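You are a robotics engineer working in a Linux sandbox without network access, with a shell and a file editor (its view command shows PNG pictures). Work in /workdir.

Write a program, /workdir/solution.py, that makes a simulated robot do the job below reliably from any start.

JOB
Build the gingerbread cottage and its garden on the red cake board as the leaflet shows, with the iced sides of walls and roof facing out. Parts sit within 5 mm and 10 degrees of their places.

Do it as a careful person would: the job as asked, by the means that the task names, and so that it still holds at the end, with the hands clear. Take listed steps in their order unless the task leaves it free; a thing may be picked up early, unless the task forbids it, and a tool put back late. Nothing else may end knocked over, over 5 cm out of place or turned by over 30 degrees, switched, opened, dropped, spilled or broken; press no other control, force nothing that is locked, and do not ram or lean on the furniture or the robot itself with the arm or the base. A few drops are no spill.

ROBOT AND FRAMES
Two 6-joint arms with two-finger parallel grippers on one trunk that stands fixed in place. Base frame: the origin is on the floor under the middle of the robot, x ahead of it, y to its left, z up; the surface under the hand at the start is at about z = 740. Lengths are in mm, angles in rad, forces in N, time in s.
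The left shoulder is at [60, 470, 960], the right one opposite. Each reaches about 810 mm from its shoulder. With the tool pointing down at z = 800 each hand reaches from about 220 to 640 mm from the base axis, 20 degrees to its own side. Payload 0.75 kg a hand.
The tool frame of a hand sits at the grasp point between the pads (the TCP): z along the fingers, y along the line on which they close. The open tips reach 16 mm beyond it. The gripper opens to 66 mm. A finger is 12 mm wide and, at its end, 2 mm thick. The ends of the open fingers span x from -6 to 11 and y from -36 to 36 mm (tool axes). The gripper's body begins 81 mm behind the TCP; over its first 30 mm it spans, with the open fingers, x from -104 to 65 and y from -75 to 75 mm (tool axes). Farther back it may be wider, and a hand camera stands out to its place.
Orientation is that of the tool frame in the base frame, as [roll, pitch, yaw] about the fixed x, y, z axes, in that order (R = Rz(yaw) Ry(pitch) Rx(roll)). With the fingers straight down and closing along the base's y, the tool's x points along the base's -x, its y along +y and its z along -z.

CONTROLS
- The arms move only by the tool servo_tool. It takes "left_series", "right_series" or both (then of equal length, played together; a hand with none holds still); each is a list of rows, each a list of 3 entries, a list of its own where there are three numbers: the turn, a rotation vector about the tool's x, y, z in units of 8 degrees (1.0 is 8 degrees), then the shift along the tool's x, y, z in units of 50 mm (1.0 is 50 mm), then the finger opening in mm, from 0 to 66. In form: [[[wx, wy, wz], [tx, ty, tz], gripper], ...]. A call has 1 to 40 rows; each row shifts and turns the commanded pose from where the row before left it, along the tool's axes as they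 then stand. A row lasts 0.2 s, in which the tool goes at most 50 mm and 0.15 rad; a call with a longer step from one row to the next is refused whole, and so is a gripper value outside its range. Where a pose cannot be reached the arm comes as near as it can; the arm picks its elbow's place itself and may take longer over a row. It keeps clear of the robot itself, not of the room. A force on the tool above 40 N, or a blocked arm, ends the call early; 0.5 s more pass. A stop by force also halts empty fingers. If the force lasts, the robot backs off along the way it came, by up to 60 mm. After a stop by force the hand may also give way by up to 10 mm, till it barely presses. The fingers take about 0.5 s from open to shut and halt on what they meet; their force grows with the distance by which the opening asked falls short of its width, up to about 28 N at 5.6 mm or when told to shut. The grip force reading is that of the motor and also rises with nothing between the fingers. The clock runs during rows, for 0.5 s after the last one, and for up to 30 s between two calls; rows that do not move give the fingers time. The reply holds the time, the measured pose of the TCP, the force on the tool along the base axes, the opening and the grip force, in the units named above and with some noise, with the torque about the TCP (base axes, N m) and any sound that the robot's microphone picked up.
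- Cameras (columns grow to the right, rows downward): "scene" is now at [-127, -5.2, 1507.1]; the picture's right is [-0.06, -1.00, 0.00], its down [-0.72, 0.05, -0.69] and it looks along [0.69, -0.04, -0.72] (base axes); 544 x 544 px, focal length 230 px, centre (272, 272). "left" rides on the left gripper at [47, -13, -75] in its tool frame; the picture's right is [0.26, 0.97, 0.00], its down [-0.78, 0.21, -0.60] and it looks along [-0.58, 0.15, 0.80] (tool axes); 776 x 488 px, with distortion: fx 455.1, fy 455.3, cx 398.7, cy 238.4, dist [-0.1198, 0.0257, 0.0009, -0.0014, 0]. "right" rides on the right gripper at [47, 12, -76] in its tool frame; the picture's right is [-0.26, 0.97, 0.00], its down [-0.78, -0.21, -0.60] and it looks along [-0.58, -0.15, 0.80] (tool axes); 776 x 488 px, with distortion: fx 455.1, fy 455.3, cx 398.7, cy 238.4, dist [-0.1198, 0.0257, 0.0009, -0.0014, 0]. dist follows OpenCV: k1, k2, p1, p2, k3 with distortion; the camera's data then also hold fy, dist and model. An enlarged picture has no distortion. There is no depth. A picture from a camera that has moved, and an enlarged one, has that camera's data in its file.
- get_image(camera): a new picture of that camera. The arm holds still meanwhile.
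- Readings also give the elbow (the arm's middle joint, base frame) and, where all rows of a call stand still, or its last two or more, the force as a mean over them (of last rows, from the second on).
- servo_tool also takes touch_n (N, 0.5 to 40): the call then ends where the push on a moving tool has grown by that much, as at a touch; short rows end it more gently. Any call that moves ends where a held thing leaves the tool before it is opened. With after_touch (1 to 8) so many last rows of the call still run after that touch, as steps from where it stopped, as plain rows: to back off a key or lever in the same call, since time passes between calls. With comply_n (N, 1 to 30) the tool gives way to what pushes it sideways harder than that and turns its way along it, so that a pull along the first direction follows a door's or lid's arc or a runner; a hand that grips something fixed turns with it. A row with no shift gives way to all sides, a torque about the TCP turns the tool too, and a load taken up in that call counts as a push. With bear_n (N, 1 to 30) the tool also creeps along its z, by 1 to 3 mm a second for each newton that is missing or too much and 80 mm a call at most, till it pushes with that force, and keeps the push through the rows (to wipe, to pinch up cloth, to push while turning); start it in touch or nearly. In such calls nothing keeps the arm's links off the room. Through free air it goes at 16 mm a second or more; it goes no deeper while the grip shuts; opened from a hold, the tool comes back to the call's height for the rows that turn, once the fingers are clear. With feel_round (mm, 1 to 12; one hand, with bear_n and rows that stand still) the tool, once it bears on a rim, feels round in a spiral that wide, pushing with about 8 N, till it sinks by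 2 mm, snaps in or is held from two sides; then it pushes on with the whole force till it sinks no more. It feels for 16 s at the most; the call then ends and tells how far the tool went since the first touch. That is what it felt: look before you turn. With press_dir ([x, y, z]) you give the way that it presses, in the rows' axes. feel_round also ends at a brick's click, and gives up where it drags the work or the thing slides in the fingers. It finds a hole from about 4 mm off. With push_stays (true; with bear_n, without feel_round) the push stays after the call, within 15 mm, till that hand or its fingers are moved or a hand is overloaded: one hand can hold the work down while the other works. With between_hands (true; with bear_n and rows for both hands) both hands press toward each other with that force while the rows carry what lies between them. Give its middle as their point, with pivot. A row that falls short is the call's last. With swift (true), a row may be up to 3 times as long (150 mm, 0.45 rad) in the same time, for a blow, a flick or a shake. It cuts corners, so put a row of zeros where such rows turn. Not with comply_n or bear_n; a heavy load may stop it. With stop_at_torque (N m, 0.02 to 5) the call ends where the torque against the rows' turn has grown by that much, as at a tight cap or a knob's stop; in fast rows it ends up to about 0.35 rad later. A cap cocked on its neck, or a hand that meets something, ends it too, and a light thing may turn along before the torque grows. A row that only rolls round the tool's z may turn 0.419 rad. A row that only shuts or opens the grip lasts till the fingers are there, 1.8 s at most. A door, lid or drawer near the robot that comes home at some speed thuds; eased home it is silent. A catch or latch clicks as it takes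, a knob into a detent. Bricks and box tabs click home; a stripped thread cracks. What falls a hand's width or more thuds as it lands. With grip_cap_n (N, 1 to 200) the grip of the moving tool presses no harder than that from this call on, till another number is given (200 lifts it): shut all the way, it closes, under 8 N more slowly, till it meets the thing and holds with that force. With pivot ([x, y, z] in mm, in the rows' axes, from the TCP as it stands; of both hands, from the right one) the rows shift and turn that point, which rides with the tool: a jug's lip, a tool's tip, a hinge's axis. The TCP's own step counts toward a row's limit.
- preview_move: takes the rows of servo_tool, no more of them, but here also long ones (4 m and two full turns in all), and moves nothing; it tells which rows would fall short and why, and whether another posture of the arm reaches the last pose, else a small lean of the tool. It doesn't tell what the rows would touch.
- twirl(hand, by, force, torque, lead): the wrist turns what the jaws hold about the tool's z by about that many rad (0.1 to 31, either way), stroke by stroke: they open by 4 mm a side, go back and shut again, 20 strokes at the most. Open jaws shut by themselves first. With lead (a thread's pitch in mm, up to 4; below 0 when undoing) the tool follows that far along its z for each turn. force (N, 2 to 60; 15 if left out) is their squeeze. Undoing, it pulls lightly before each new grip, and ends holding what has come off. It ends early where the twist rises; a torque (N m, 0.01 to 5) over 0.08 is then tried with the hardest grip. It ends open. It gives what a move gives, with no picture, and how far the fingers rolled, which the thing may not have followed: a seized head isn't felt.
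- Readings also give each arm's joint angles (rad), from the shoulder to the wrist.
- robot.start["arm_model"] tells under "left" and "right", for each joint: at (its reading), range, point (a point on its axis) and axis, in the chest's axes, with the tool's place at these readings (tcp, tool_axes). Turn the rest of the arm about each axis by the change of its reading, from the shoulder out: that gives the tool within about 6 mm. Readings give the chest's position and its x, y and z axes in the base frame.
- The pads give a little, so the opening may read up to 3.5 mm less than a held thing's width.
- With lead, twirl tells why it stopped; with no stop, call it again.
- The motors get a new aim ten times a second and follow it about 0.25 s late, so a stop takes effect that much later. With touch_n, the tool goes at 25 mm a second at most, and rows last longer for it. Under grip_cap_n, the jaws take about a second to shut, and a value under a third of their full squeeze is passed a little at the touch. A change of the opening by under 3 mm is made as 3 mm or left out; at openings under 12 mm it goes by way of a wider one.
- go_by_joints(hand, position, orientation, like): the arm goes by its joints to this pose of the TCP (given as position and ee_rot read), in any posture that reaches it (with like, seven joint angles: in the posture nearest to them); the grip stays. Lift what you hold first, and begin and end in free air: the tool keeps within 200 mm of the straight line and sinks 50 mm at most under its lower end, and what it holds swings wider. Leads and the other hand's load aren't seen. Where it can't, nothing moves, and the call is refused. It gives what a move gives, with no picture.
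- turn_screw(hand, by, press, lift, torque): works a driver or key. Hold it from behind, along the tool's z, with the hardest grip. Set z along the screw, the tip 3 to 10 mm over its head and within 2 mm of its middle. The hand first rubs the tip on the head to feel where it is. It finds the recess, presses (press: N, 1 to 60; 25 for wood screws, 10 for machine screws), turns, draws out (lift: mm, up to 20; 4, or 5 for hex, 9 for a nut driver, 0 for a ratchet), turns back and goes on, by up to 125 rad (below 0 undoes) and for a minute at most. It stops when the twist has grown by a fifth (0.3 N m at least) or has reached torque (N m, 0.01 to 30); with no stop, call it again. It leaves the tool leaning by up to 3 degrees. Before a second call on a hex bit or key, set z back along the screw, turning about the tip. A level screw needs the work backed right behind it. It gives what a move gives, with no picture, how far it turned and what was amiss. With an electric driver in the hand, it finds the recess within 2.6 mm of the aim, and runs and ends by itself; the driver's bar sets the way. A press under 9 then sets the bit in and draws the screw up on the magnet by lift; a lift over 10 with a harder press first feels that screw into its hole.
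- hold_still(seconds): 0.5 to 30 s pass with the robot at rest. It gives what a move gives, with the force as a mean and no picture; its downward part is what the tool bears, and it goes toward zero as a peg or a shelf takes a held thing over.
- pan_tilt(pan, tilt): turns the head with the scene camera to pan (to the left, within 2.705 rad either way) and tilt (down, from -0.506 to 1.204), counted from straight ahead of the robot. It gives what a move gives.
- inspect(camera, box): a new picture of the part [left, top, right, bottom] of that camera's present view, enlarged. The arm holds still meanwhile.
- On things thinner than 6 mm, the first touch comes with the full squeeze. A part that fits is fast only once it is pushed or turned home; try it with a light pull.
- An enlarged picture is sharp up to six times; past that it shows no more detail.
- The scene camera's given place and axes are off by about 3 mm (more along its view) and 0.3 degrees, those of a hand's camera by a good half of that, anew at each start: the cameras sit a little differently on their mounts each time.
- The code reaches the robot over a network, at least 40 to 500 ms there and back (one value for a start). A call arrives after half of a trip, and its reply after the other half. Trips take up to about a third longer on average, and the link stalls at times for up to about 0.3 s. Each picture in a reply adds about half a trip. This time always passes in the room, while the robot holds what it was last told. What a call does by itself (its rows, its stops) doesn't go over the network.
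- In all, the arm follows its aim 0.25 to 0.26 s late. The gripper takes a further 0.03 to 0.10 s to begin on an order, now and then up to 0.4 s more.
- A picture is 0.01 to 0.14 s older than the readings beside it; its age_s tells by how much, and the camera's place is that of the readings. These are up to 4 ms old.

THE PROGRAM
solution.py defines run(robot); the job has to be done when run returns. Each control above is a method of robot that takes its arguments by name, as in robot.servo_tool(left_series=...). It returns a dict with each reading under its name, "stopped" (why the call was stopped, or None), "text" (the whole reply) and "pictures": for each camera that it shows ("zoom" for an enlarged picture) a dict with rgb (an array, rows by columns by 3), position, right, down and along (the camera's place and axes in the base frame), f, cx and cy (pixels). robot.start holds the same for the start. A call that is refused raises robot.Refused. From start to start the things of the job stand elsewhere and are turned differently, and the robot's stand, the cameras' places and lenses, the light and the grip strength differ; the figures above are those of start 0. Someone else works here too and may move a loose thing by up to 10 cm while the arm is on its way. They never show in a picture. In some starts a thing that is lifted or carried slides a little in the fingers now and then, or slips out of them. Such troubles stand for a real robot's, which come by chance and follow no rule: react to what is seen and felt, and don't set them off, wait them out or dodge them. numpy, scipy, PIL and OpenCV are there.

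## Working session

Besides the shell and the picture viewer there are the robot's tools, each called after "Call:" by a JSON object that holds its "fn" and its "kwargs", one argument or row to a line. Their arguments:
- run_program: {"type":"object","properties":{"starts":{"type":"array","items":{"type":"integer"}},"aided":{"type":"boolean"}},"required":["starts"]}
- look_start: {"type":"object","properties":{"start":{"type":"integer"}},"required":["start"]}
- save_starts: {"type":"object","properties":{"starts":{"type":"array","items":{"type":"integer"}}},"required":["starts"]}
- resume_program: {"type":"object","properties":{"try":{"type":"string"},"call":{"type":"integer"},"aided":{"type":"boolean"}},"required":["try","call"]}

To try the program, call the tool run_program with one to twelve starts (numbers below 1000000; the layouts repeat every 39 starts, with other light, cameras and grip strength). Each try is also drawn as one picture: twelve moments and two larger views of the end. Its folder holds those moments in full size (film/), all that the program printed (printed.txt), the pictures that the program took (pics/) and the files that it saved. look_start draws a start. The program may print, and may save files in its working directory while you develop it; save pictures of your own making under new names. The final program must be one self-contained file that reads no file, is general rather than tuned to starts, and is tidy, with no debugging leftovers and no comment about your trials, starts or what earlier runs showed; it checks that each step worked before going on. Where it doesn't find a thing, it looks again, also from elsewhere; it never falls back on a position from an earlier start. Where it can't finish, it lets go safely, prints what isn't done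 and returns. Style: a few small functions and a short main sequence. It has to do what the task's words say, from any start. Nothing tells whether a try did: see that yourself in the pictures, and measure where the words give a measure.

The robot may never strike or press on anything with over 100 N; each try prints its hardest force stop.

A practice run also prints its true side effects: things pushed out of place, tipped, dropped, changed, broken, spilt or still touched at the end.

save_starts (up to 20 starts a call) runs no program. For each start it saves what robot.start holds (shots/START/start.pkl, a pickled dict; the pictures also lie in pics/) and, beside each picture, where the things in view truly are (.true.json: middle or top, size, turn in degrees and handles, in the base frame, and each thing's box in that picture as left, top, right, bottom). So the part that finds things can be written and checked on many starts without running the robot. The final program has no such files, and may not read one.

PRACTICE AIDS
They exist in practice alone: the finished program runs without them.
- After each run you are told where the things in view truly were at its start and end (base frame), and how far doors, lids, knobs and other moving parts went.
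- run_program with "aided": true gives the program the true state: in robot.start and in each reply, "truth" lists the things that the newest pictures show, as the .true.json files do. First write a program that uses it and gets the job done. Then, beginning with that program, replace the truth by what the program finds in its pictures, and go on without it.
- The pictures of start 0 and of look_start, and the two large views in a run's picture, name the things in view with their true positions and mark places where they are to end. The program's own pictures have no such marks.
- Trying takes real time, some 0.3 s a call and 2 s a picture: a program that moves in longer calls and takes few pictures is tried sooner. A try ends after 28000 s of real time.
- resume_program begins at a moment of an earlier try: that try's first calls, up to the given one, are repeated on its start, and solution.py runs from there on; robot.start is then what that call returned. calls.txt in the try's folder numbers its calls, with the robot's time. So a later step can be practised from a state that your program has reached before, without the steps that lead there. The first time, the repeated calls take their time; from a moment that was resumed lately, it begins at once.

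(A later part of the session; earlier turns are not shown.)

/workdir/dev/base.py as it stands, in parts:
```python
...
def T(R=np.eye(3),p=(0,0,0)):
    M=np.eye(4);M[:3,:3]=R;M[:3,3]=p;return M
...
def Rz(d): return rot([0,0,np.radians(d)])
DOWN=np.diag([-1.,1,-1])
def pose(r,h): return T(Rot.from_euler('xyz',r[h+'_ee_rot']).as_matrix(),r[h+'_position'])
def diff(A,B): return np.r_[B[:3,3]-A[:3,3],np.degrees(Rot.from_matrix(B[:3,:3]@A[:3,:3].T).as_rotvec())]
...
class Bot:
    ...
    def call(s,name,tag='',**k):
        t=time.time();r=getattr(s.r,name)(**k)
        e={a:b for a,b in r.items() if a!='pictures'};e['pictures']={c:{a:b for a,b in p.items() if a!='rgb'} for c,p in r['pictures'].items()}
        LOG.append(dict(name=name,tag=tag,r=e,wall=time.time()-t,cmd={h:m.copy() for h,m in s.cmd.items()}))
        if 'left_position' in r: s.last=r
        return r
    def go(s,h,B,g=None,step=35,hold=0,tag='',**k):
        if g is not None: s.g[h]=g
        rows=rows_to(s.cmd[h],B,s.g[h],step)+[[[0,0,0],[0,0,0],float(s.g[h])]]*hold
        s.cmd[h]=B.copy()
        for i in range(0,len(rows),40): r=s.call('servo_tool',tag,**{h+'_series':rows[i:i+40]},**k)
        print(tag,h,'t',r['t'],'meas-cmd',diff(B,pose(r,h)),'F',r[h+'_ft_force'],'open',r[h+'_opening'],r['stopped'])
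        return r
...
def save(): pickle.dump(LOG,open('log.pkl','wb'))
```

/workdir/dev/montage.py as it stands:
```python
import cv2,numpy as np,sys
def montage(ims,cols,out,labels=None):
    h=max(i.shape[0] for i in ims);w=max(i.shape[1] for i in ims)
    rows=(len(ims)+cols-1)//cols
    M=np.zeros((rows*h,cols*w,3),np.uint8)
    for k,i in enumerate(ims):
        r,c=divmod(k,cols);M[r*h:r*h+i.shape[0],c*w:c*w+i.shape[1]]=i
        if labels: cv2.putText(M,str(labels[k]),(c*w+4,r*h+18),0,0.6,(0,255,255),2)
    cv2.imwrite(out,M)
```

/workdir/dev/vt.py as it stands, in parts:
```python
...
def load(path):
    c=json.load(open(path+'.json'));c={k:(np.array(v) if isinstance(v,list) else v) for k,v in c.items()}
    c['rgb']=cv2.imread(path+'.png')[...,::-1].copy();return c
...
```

View /workdir/tmp/b.png

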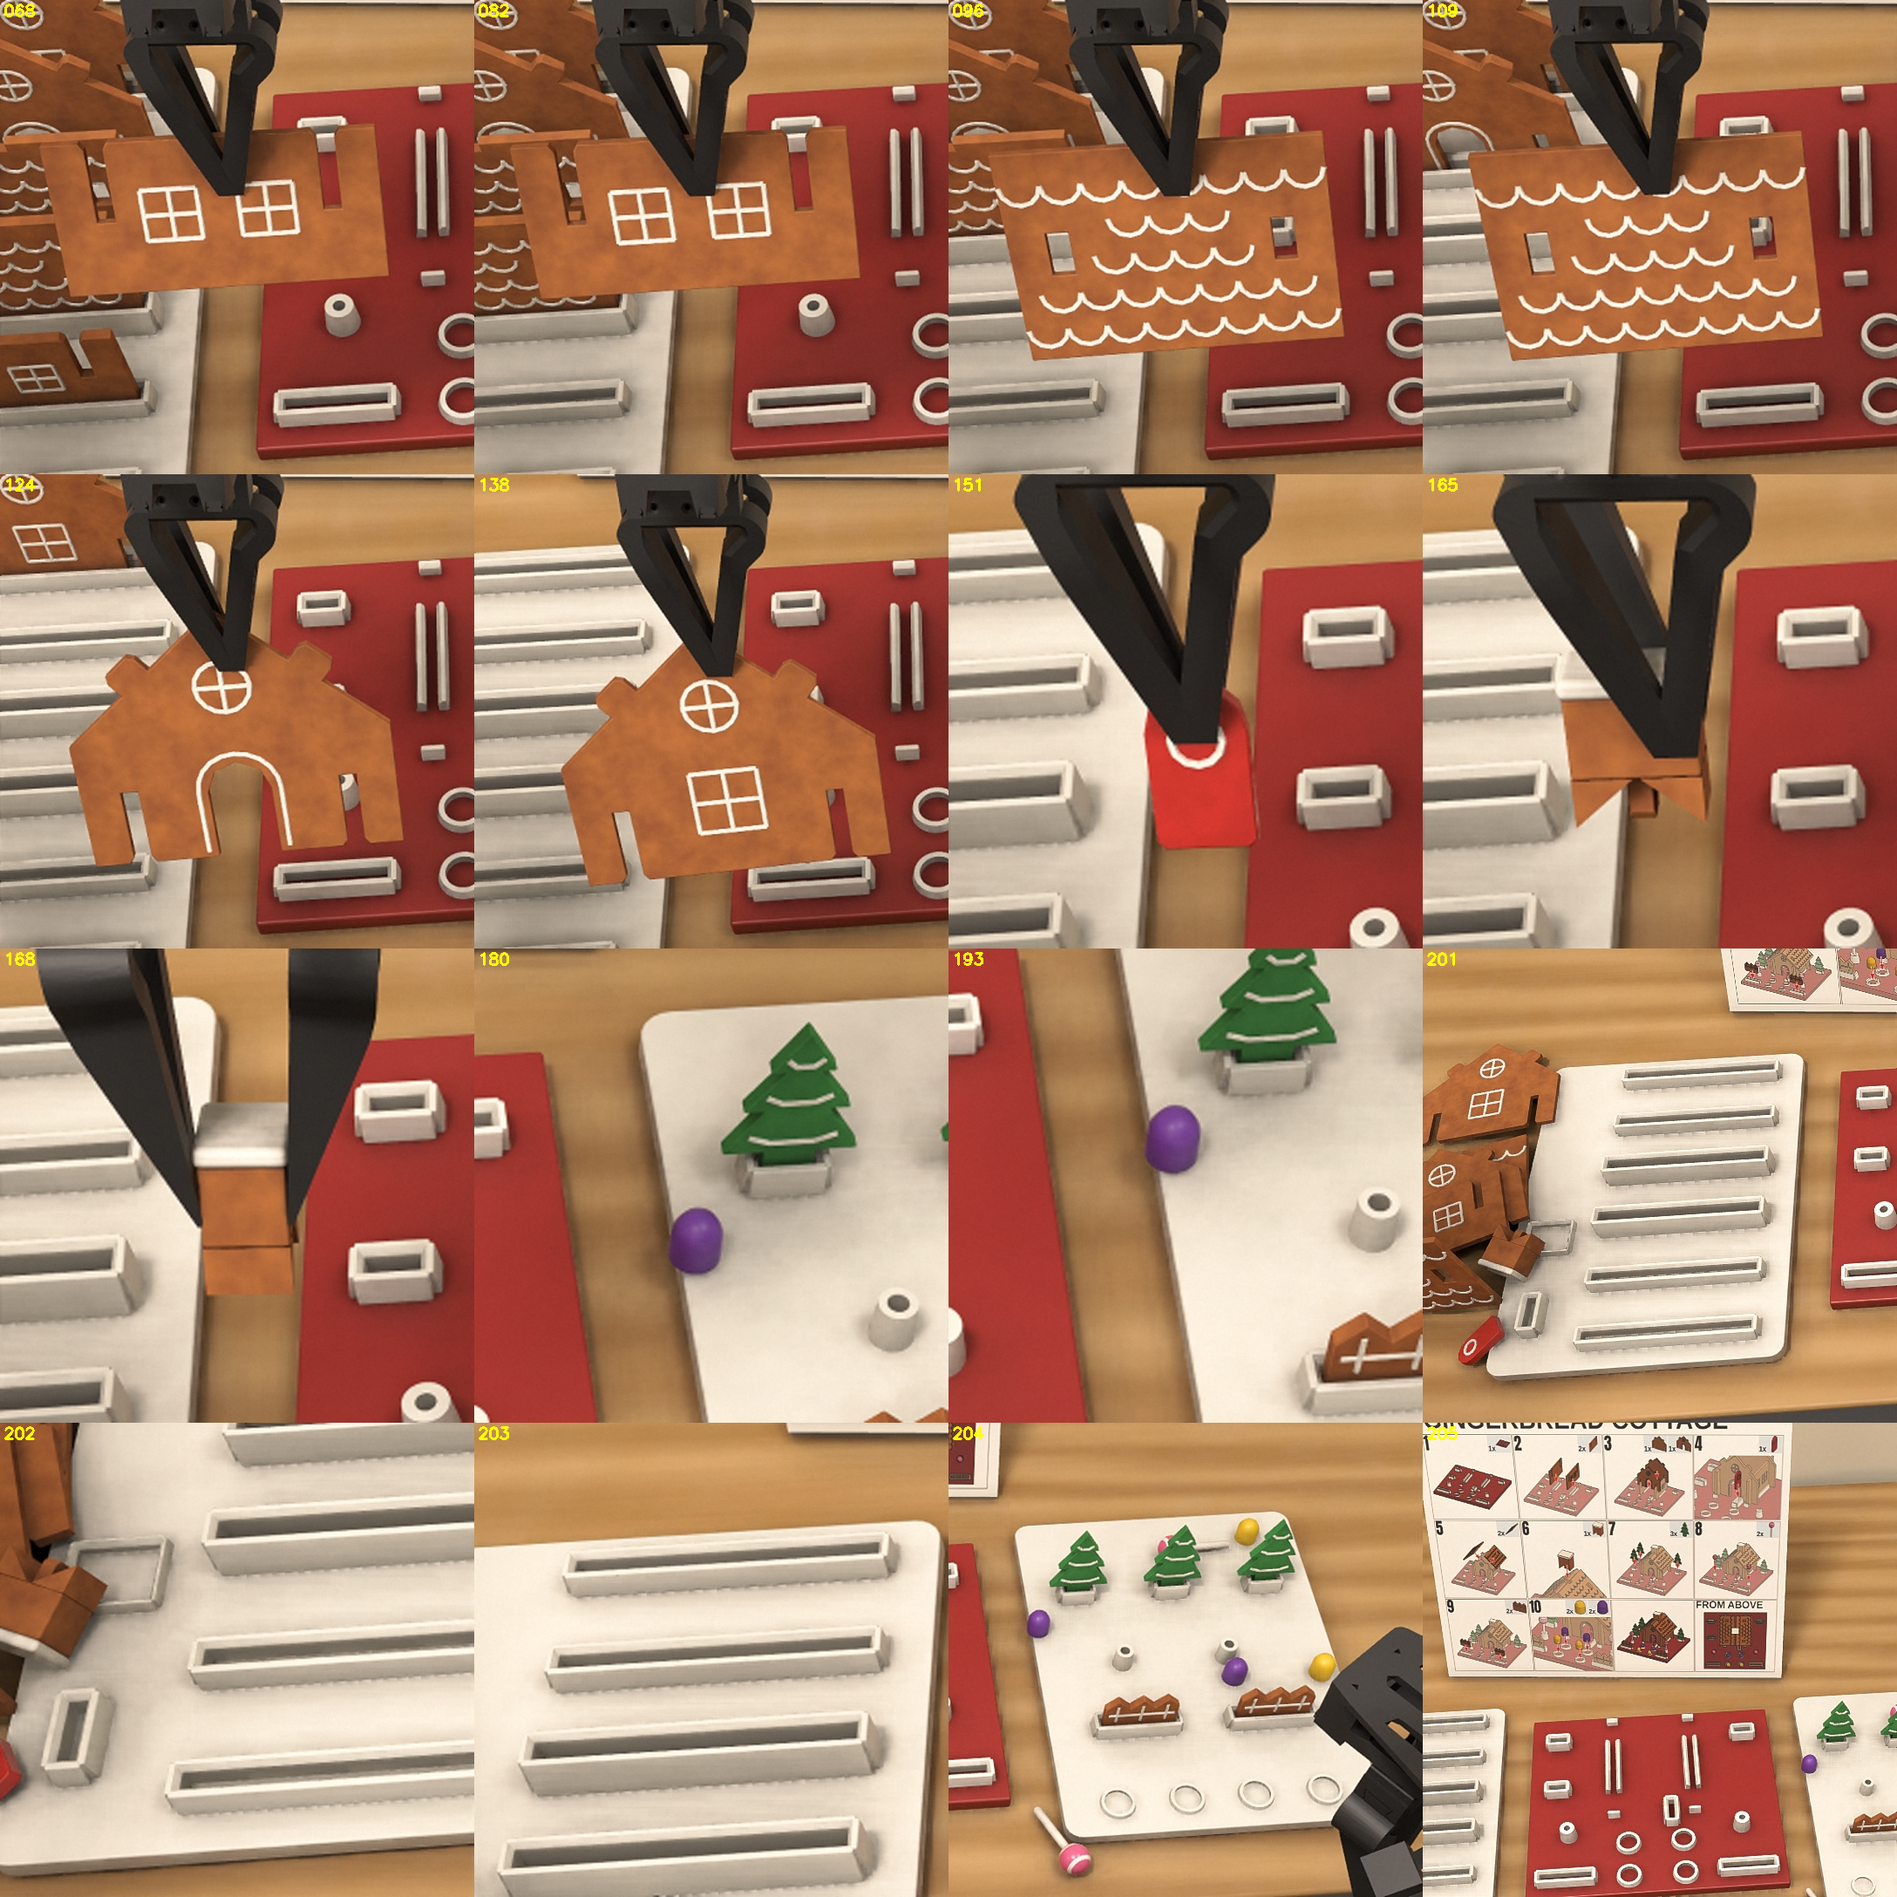

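```bash
cd /workdir; python3 - <<'E'
import pickle,re
L=pickle.load(open('runs/006_start28/log.pkl','rb'))
for i,e in enumerate(L):
    r=e['r'];extra=[l for l in r['text'].split('\n') if not re.match(r'(t:|left_|right_|chest|head|(left|right) joints allow|[\d.]+ times)',l)]
    if extra or r['stopped']: print(i,r.get('t'),extra,r['stopped'])
E
```

```text
2 6.0 ['right hand out of reach, approached as far as the arm can: row 6 (row 6: the arm is stretched; short by 33.0 mm and 0.0 rad)'] None
17 16.0 ['right hand out of reach, approached as far as the arm can: row 3 (row 3: the arm is stretched; short by 6.0 mm and 0.105 rad)'] None
22 19.2 ['right hand out of reach, approached as far as the arm can: row 2 (row 2: the arm is stretched; short by 17.0 mm and 0.07 rad)'] None
95 101.7 ['heard: thud'] None
154 195.0 ["right hand out of reach, approached as far as the arm can: row 5 (row 5: the arm would meet the robot's body; short by 8.0 mm and 0.0 rad)"] None
```

```bash
cd /workdir; python3 - <<'E'
import pickle,re
L=pickle.load(open('runs/006_start28/log.pkl','rb'))
for i,e in enumerate(L):
    r=e['r']
    if 55<i<125 and e['name']=='servo_tool' and r['left_position'][2]<900 and r['left_position'][1]>400: print(i,r['t'],r['left_position'],e['cmd']['left'][:3,3],r['left_ft_force'],r['left_opening'],r['left_grip_force'])
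print(sum(e['wall'] for e in L), sum(e['wall'] for e in L if e['name']=='servo_tool'))
E
python3 -c "
import sys,glob;sys.path.insert(0,'dev')
from montage import *
d='runs/006_start28/pics/'
n=['007','012','018','024','029','035','040','046','118']
montage([cv2.imread(d+x+'_zoom.png') for x in n],3,'tmp/a.png',n)
"
```

```text
61 51.9 [332.4, 475.4, 819.9] [330. 480. 818.] [1.4, -0.8, 1.7] 4.0 31.1
62 53.1 [331.8, 475.3, 818.7] [330. 480. 818.] [1.4, -0.3, 0.8] 40.0 0.0
72 68.4 [401.3, 476.0, 820.0] [400. 480. 818.] [0.9, -0.2, 1.5] 4.0 31.2
73 69.5 [401.5, 475.8, 818.7] [400. 480. 818.] [0.5, 0.0, 1.8] 40.0 0.1
83 84.5 [500.5, 476.5, 846.6] [500. 480. 846.] [0.6, -0.3, 0.6] 3.2 30.6
84 85.7 [499.7, 476.5, 844.9] [500. 480. 846.] [-2.2, 0.2, 1.8] 40.3 0.0
94 100.5 [331.8, 476.0, 848.4] [330. 480. 846.] [0.8, 1.1, 1.6] 3.6 31.1
95 101.7 [331.5, 476.0, 846.9] [330. 480. 846.] [0.4, -0.2, 2.6] 40.3 0.0
106 116.8 [420.7, 475.3, 863.8] [420. 480. 862.] [0.4, 0.3, 1.6] 4.0 31.0
107 117.9 [420.6, 475.4, 862.7] [420. 480. 862.] [-0.4, -0.7, 2.0] 40.0 0.1
118 133.2 [501.3, 477.0, 863.1] [500. 480. 862.] [0.1, -0.6, 1.6] 3.2 30.7
119 134.4 [501.2, 476.9, 861.0] [500. 480. 862.] [2.0, 0.2, 2.8] 40.0 0.1
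265.3011417388916 237.15764451026917
```

View /workdir/tmp/a.png

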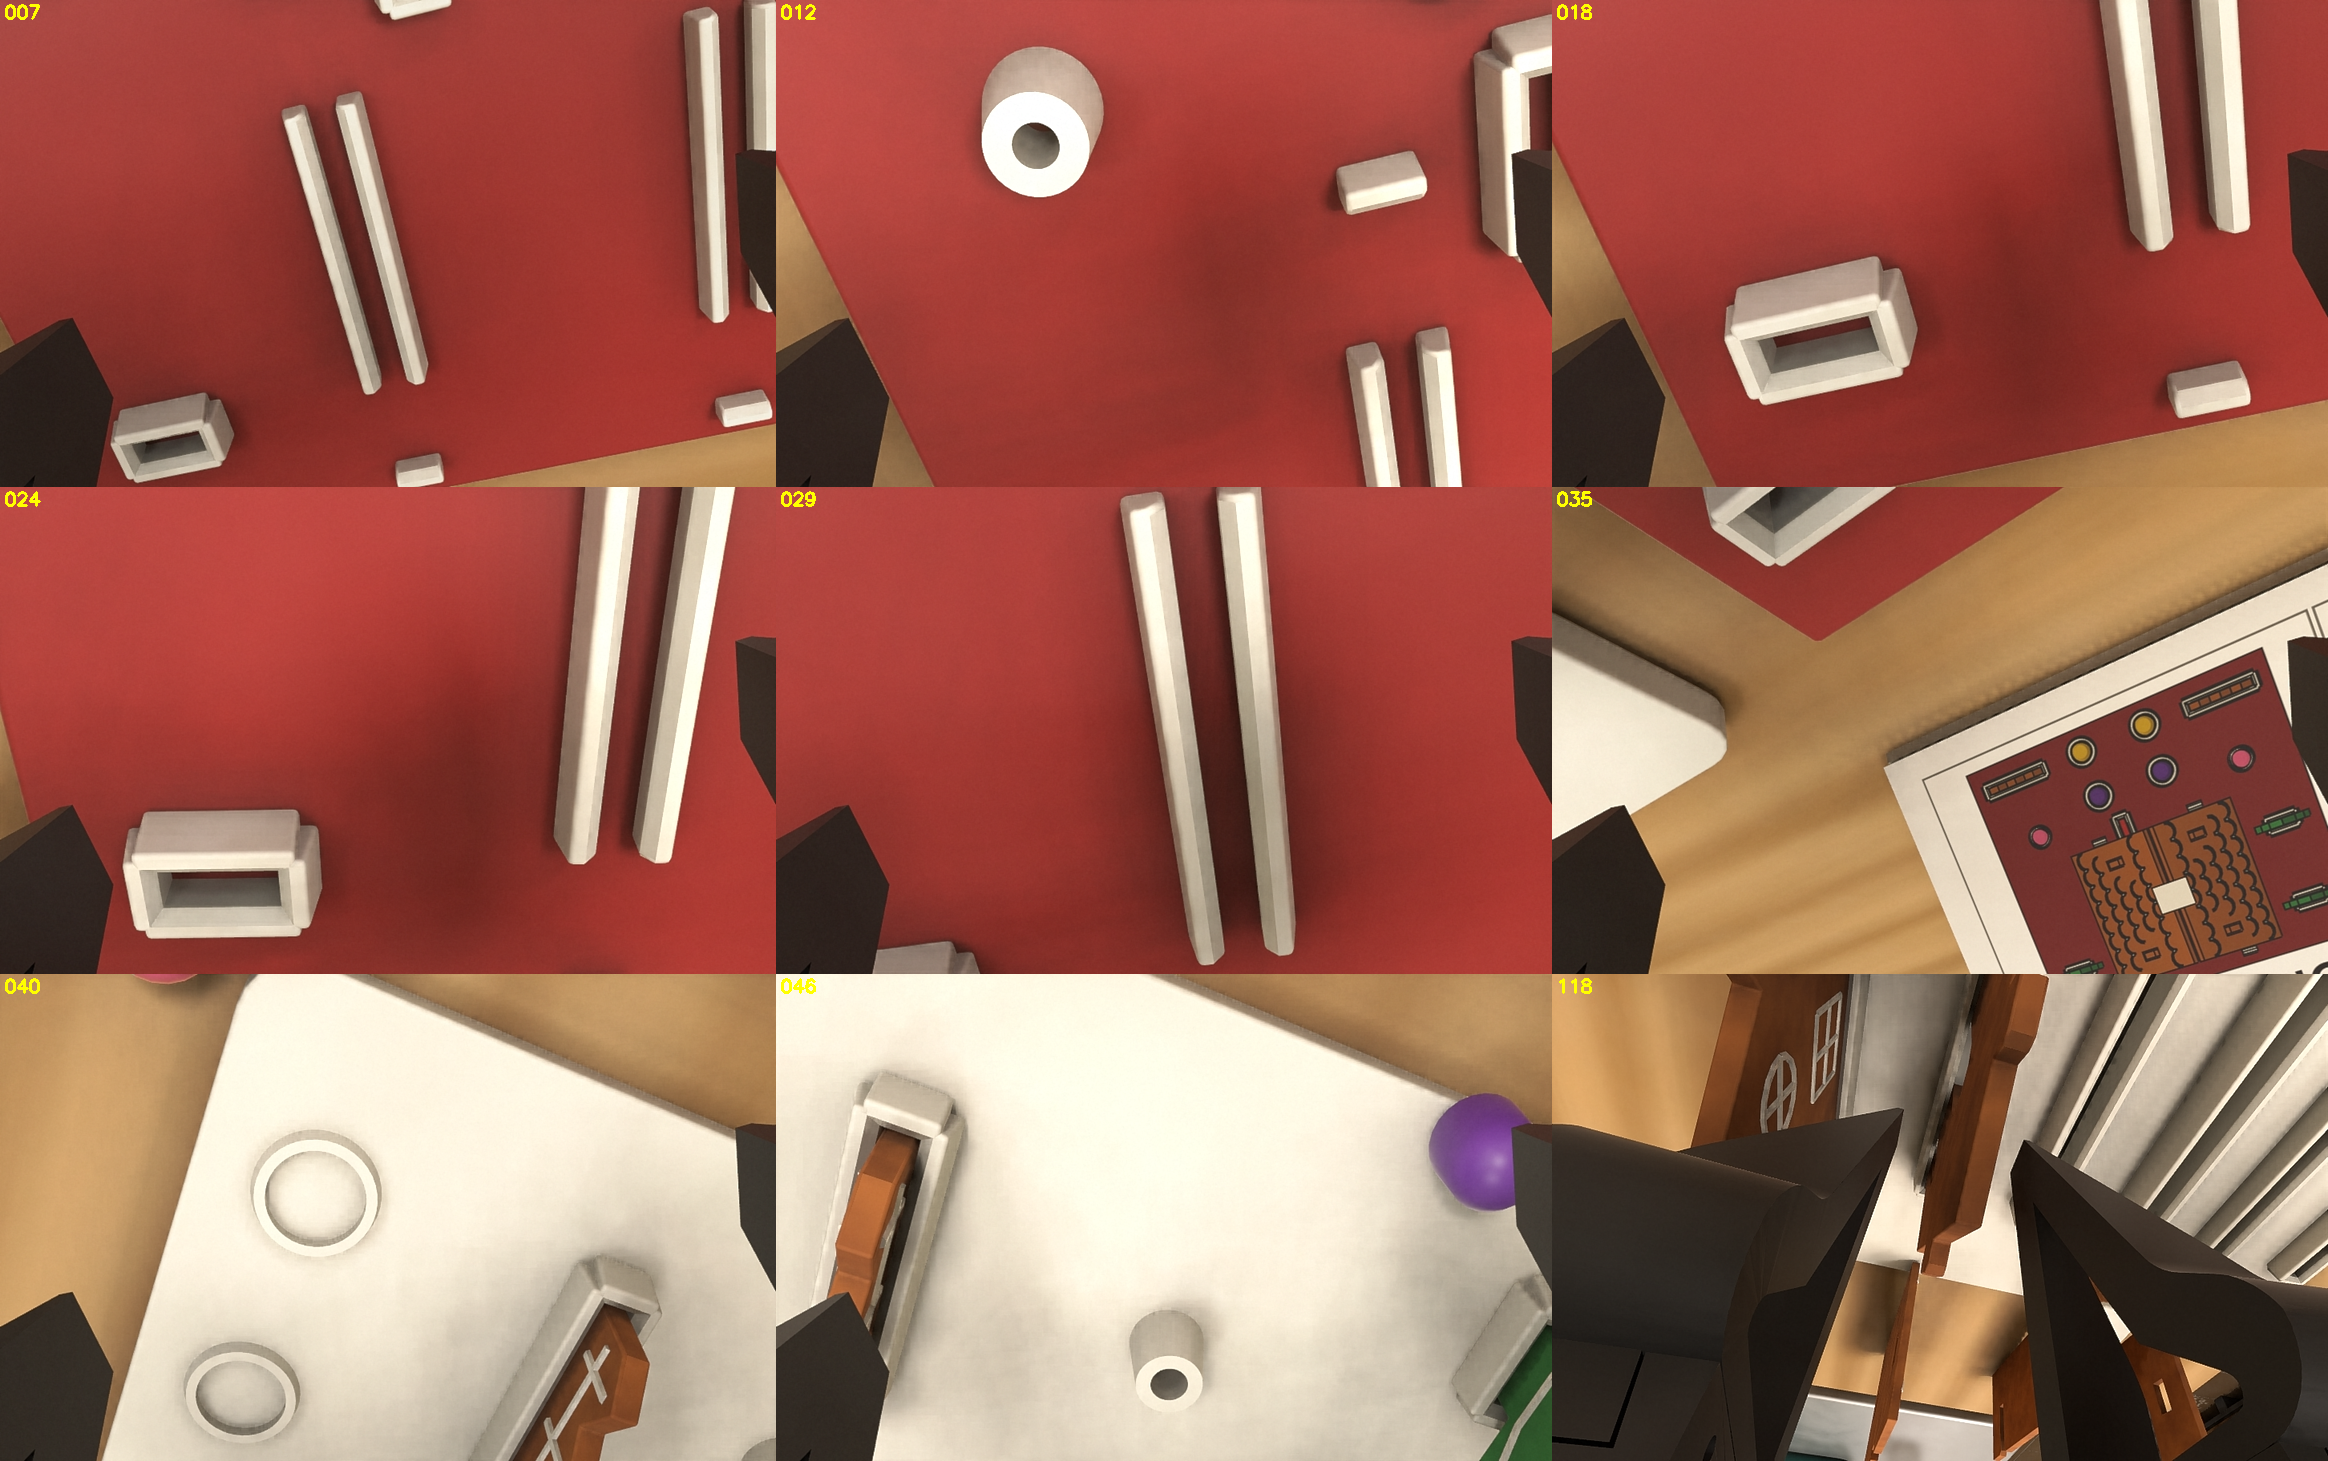

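```bash
cd /workdir; cat > dev/k2.py <<'E'
import numpy as np
from scipy.spatial.transform import Rotation as Rot
UPPER=np.array([59.55,300.]);FORE=300.;HAND=199.8
def turn(axis,a):
    a=np.asarray(a,float);c,s=np.cos(a),np.sin(a);R=np.zeros(a.shape+(3,3));i,j=(axis+1)%3,(axis+2)%3
    R[...,axis,axis]=1;R[...,i,i]=R[...,j,j]=c;R[...,i,j]=-s;R[...,j,i]=s;return R
def sign(h): s=-1 if h=='left' else 1;return np.array([s,1,1,s,1,s])
def fk(h,q):
    q=np.asarray(q)*sign(h);sh=np.array([60,470 if h=='left' else -470,960.])
    R1=turn(2,q[0])@turn(1,q[1]);e=sh+R1@[UPPER[0],0,UPPER[1]];R2=R1@turn(1,q[2]);w=e+R2[:,2]*FORE
    R=R2@turn(2,q[3])@turn(1,q[4])@turn(2,q[5]);M=np.eye(4);M[:3,:3]=R;M[:3,3]=w+R[:,2]*HAND;return M,e,w,sh
def ik(h,M):
    sh=np.array([60,470 if h=='left' else -470,960.]);w=M[:3,3]-M[:3,2]*HAND-sh;L=np.hypot(*UPPER);d=np.linalg.norm(w);o=np.arctan2(*UPPER)
    q1=np.arctan2(w[1],w[0]);b=np.arccos(np.clip((d*d-L*L-FORE**2)/(2*L*FORE),-1,1));q3=b+o
    q2=np.arctan2(np.hypot(w[0],w[1]),w[2])-np.arctan2(FORE*np.sin(b),L+FORE*np.cos(b))-o
    R=(turn(2,q1)@turn(1,q2+q3)).T@M[:3,:3]
    return np.array([q1,q2,q3,np.arctan2(R[1,2],R[0,2]),np.arccos(R[2,2]),np.arctan2(R[2,1],-R[2,0])])*sign(h)
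E
python3 - <<'E'
import sys;sys.path.insert(0,'/workdir/dev')
from k2 import *;import pickle
np.set_printoptions(precision=2,suppress=True,linewidth=200)
L=pickle.load(open('/workdir/runs/006_start28/log.pkl','rb'))
prev=None
for e in L:
    if e['name']!='servo_tool': continue
    r=e['r'];h='left'
    q=np.array(r[h+'_joint angles'])[[0,1,3,4,5,6]];M,el,w,sh=fk(h,q);qc=ik(h,e['cmd'][h])
    if prev is not None and abs(qc-prev).max()>1e-4 and e['r']['t']<135:
        print(np.round(1000*(q-qc)),np.sign(np.round(qc-prev,2)),np.round([np.hypot(*(x-sh)[:2]) for x in (el,w,M[:3,3])]),(M[:3,3]-r[h+'_position']).round(1),r[h+'_opening'])
    prev=qc
E
```

```text
[ -8. -14.  15.  10.  -1. -17.] [ 1.  1. -1.  0. -1.  1.] [ 21. 294. 294.] [-0.4  0.3 -0.1] 29.9
[ -2.  -9.  -8.  12.   3. -18.] [ 0.  1.  1.  0. -1.  0.] [111. 300. 302.] [ 0.   0.4 -0.3] 29.9
[  5.   9.   8.  10.  -7. -11.] [ 0. -1. -1.  0.  1.  0.] [ 92. 297. 295.] [-0.1  0.1 -0. ] 4.0
[ -2.   3.  22.   5. -13.  -8.] [ 0. -1. -1.  0.  1.  0.] [  9. 297. 295.] [-0.3  0.2 -0.2] 4.0
[ -6. -10.  15.  -4. -11. -11.] [ 1.  1. -1.  1.  1.  1.] [187. 485. 423.] [ 0.1 -0.1 -0.3] 4.0
[ 2. 12.  0. 21. -3. -5.] [-1. -1.  1. -1. -1. -1.] [ 17. 273. 271.] [ 0.6  0.1 -0.1] 4.0
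[  4.  -2.  -7.  31.   7. -19.] [ 0.  1.  1.  0. -1.  0.] [ 85. 272. 272.] [-0.4 -0.3 -0.2] 4.0
[  0.  15.  15.  24. -11. -17.] [ 0. -1. -1.  0.  1.  0.] [  2. 271. 267.] [ 0.  -0.  -0.3] 40.0
[ -7.  -8.  13.  14.  -5. -17.] [ 1.  1. -1.  0.  1.  1.] [ 64. 339. 339.] [-0.1 -0.3  0.1] 29.9
[ -2.  -6. -11.  17.   6. -17.] [ 0.  1.  1.  0. -1.  0.] [140. 344. 346.] [-0.1 -0.2  0. ] 29.9
[  2.  12.   8.  16.  -8. -11.] [ 0. -1. -1.  0.  1.  0.] [124. 341. 339.] [ 0.1 -0.   0. ] 4.0
[ -4.   7.  16.  10. -11.  -8.] [ 0. -1. -1.  0.  1.  0.] [ 53. 342. 340.] [ 0.1  0.2 -0.2] 4.0
[ -4. -14.  15.  -6.  -4.  -8.] [ 1.  1. -1.  1.  1.  1.] [186. 485. 421.] [-0.4 -0.2  0.5] 4.0
[ -4.  18.  -6.  21.   7. -10.] [-1. -1.  1. -1. -1. -1.] [ 54. 345. 341.] [-0.3  0.2 -0.3] 4.0
[ -1.  -2.  -4.  33.   4. -19.] [ 0.  1.  1.  0. -1.  0.] [133. 341. 341.] [ 0.1 -0.3 -0.3] 4.0
[ -2.  17.  14.  28.  -8. -19.] [ 0. -1. -1.  0.  1.  0.] [ 70. 341. 337.] [-0.2 -0.5 -0.1] 40.0
[ -6.  -6.  10.  16.  -4. -20.] [ 1.  1. -1.  0.  1.  1.] [106. 386. 385.] [ 0.1 -0.4  0. ] 29.9
[ -2.  -7.  -9.  16.   3. -20.] [ 0.  1.  1.  0. -1.  0.] [152. 389. 391.] [-0.  -0.6 -0. ] 29.9
[ 3. 14.  8. 16. -7. -8.] [ 0. -1. -1.  0.  1.  0.] [142. 388. 385.] [ 0.2 -0.   0.1] 3.2
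[-1. 12. 12. 14. -7. -6.] [ 0. -1. -1.  0.  1.  0.] [ 98. 390. 386.] [-0.  -0.3  0.1] 3.2
[ -6. -12.  15.  -2.  -6. -15.] [ 1.  1. -1.  1.  1.  1.] [186. 485. 422.] [-0.3 -0.1  0.1] 3.2
[-3.  3.  9. 21.  5. -2.] [-1. -1.  1. -1. -1. -1.] [144. 440. 437.] [ 0.2 -0.   0.3] 3.2
[ -1.   1.  -2.  26.   2. -10.] [ 0.  1.  1.  0. -1.  0.] [185. 440. 440.] [-0.1 -0.4 -0.2] 3.2
[-1. 25. 13. 24. -6. -9.] [ 0. -1. -1.  0.  1.  0.] [159. 443. 437.] [-0.  -0.4  0. ] 40.3
[ -6.  -7.  11.  17.  -3. -17.] [ 1. -1.  1.  0. -1.  1.] [147. 433. 433.] [ 0.3  0.4 -0.3] 30.2
[ -2.  -5. -11.  17.   5. -15.] [ 0.  1.  1.  0. -1.  0.] [185. 437. 439.] [ 0.2 -0.1 -0.4] 30.2
[  3.  22.   4.  17.  -6. -13.] [ 0. -1. -1.  0.  1.  0.] [179. 437. 433.] [-0.2 -0.1 -0. ] 3.6
[ -1.  20.  10.  14.  -6. -11.] [ 0. -1. -1.  0.  1.  0.] [144. 440. 435.] [ 0.4 -0.3 -0.2] 3.6
[-2. -2. -1. -1.  1. -8.] [ 1.  1. -1.  1.  1.  1.] [189. 488. 424.] [-0.4 -0.6  0.2] 3.6
[ 2. 11. -1. 19. -1.  2.] [-1. -1.  1. -1. -1. -1.] [ 17. 273. 271.] [-0.1  0.  -0.3] 3.6
[ 2. -4. -6. 24.  4. -9.] [ 0.  1.  1.  0. -1.  0.] [ 59. 271. 272.] [ 0.4  0.2 -0.1] 3.6
[  2.  11.  17.  23. -10.  -9.] [ 0. -1. -1.  0.  1.  0.] [  1. 270. 266.] [-0.5 -0.5 -0.4] 40.3
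[ -5.  -6.  13.  19.  -2. -12.] [ 1.  1. -1.  0.  1.  1.] [189. 483. 482.] [-0.  -0.2 -0.2] 30.2
[ -3.  -1. -12.  16.   4. -12.] [ 0.  1.  1.  0. -1.  0.] [213. 486. 488.] [ 0.3 -0.2  0.6] 30.2
[ 0. 29.  1. 14.  3. -9.] [ 0. -1. -1.  0.  1.  0.] [211. 488. 481.] [-0.2  0.2 -0.4] 4.0
[-2. 24. 11. 12. -3. -7.] [ 0. -1. -1.  0.  1.  0.] [191. 490. 484.] [-0.1  0.2  0.2] 4.0
[ -2. -14.  12.  -2.  -8.  -8.] [1. 1. 1. 1. 1. 1.] [186. 485. 423.] [0.2 0.1 0.4] 4.0
[-0. 14.  1. 19.  1. -7.] [-1. -1.  1. -1. -1. -1.] [ 72. 363. 360.] [ 0.4 -0.1  0.3] 4.0
[ -0.  -3.  -2.  30.   3. -16.] [ 0.  1.  1.  0. -1.  0.] [119. 360. 361.] [-0.1 -0.  -0.3] 4.0
[ -2.  22.  11.  24.  -8. -16.] [ 0. -1. -1.  0.  1.  0.] [ 89. 363. 358.] [0.2 0.4 0. ] 40.0
[ -3.  -7.  17.  16.  -6. -11.] [ 1.  1. -1.  0.  1.  1.] [234. 533. 533.] [0.2 0.  0.1] 29.9
[ -2.   3. -16.  16.   6.  -9.] [ 0.  1.  1.  0. -1.  0.] [248. 537. 538.] [0.3 0.3 0.1] 29.9
[ 2. 33. -5. 14.  4. -7.] [ 0. -1. -1.  0.  1.  0.] [248. 539. 532.] [-0.1 -0.6  0.1] 3.2
[-2. 21. -8. 14.  9. -5.] [ 0. -1. -1.  0.  1.  0.] [241. 539. 535.] [-0.1  0.3  0. ] 3.2
[ -4.  23. -11.   1.  -2. -10.] [ 1. -1.  1.  1.  1.  1.] [195. 493. 428.] [-0.1  0.2  0.2] 3.2
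[-1.  1. 11. 21.  3. -0.] [-1. -1.  1. -1. -1. -1.] [143. 440. 437.] [ 0.1 -0.4  0.1] 3.2
[-1.  2. -9. 23.  8. -3.] [ 0.  1.  1.  0. -1.  0.] [179. 442. 441.] [ 0.  -0.4  0.3] 3.2
```

```bash
cd /workdir; cat > dev/e4.py <<'E'
import re
def run(robot):
    b=Bot(robot);b.scene=robot.start['pictures']['scene']
    x0=robot.start['left_position'][0]
    cap={324:200,339:200,447:14,314:14,385:8,268:20}.get(int(x0),14);print('cap',cap,time.time())
    b.go('left',T(DOWN,[300,480,1000]))
    tr=b.call('get_image',camera='scene')['truth']
    parts=[t for t in tr if any(w in t['name'] for w in('wall','gable','roof'))]
    def rep(tag,t):
        r=b.last;M=pose(r,'left');c=min((u for u in r['truth'] if u['name']==t['name']),key=lambda u:np.linalg.norm(u['centre']-M[:3,3]))
        print('##',tag,t['name'][12:],np.array(c['centre'])-M[:3,3],c['yaw'],c['tilt'],'open',r['left_opening'],r['left_grip_force'],r['left_ft_force'],r['stopped'],re.findall('heard.*',r['text']))
    for t in parts[:1]+parts[2:5]:
        R=Rz(t['yaw']+180)@DOWN;x,y=t['centre'][:2];z=t['foot_top_z'][1]-(4 if 'gable' not in t['name'] else 10)
        x-=2;y+=3
        b.go('left',T(R,[x,y,930]),g=30);b.go('left',T(R,[x,y,z]),step=25);rep('down',t)
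        b.go('left',b.cmd['left'],g=0,grip_cap_n=cap);rep('shut',t);q=pose(b.last,'left')
        b.go('left',T(R,[x,y,z+130]),step=20);rep('up',t)
        b.go('left',T(R,[x-60,y-120,z+130]));rep('away',t)
        b.go('left',T(R,[x,y,z+130]));rep('back',t)
        b.go('left',T(R,[x,y,z+25]),step=25);rep('over',t)
        b.go('left',T(R,[x,y,z]),step=6);rep('in',t);print('##   ',diff(q,pose(b.last,'left')))
        b.go('left',b.cmd['left'],g=30);rep('open',t)
        b.go('left',T(R,[x,y,930]))
    print(time.time());save()
E
cat dev/base.py dev/e4.py > solution.py
```

```text
(no output)
```

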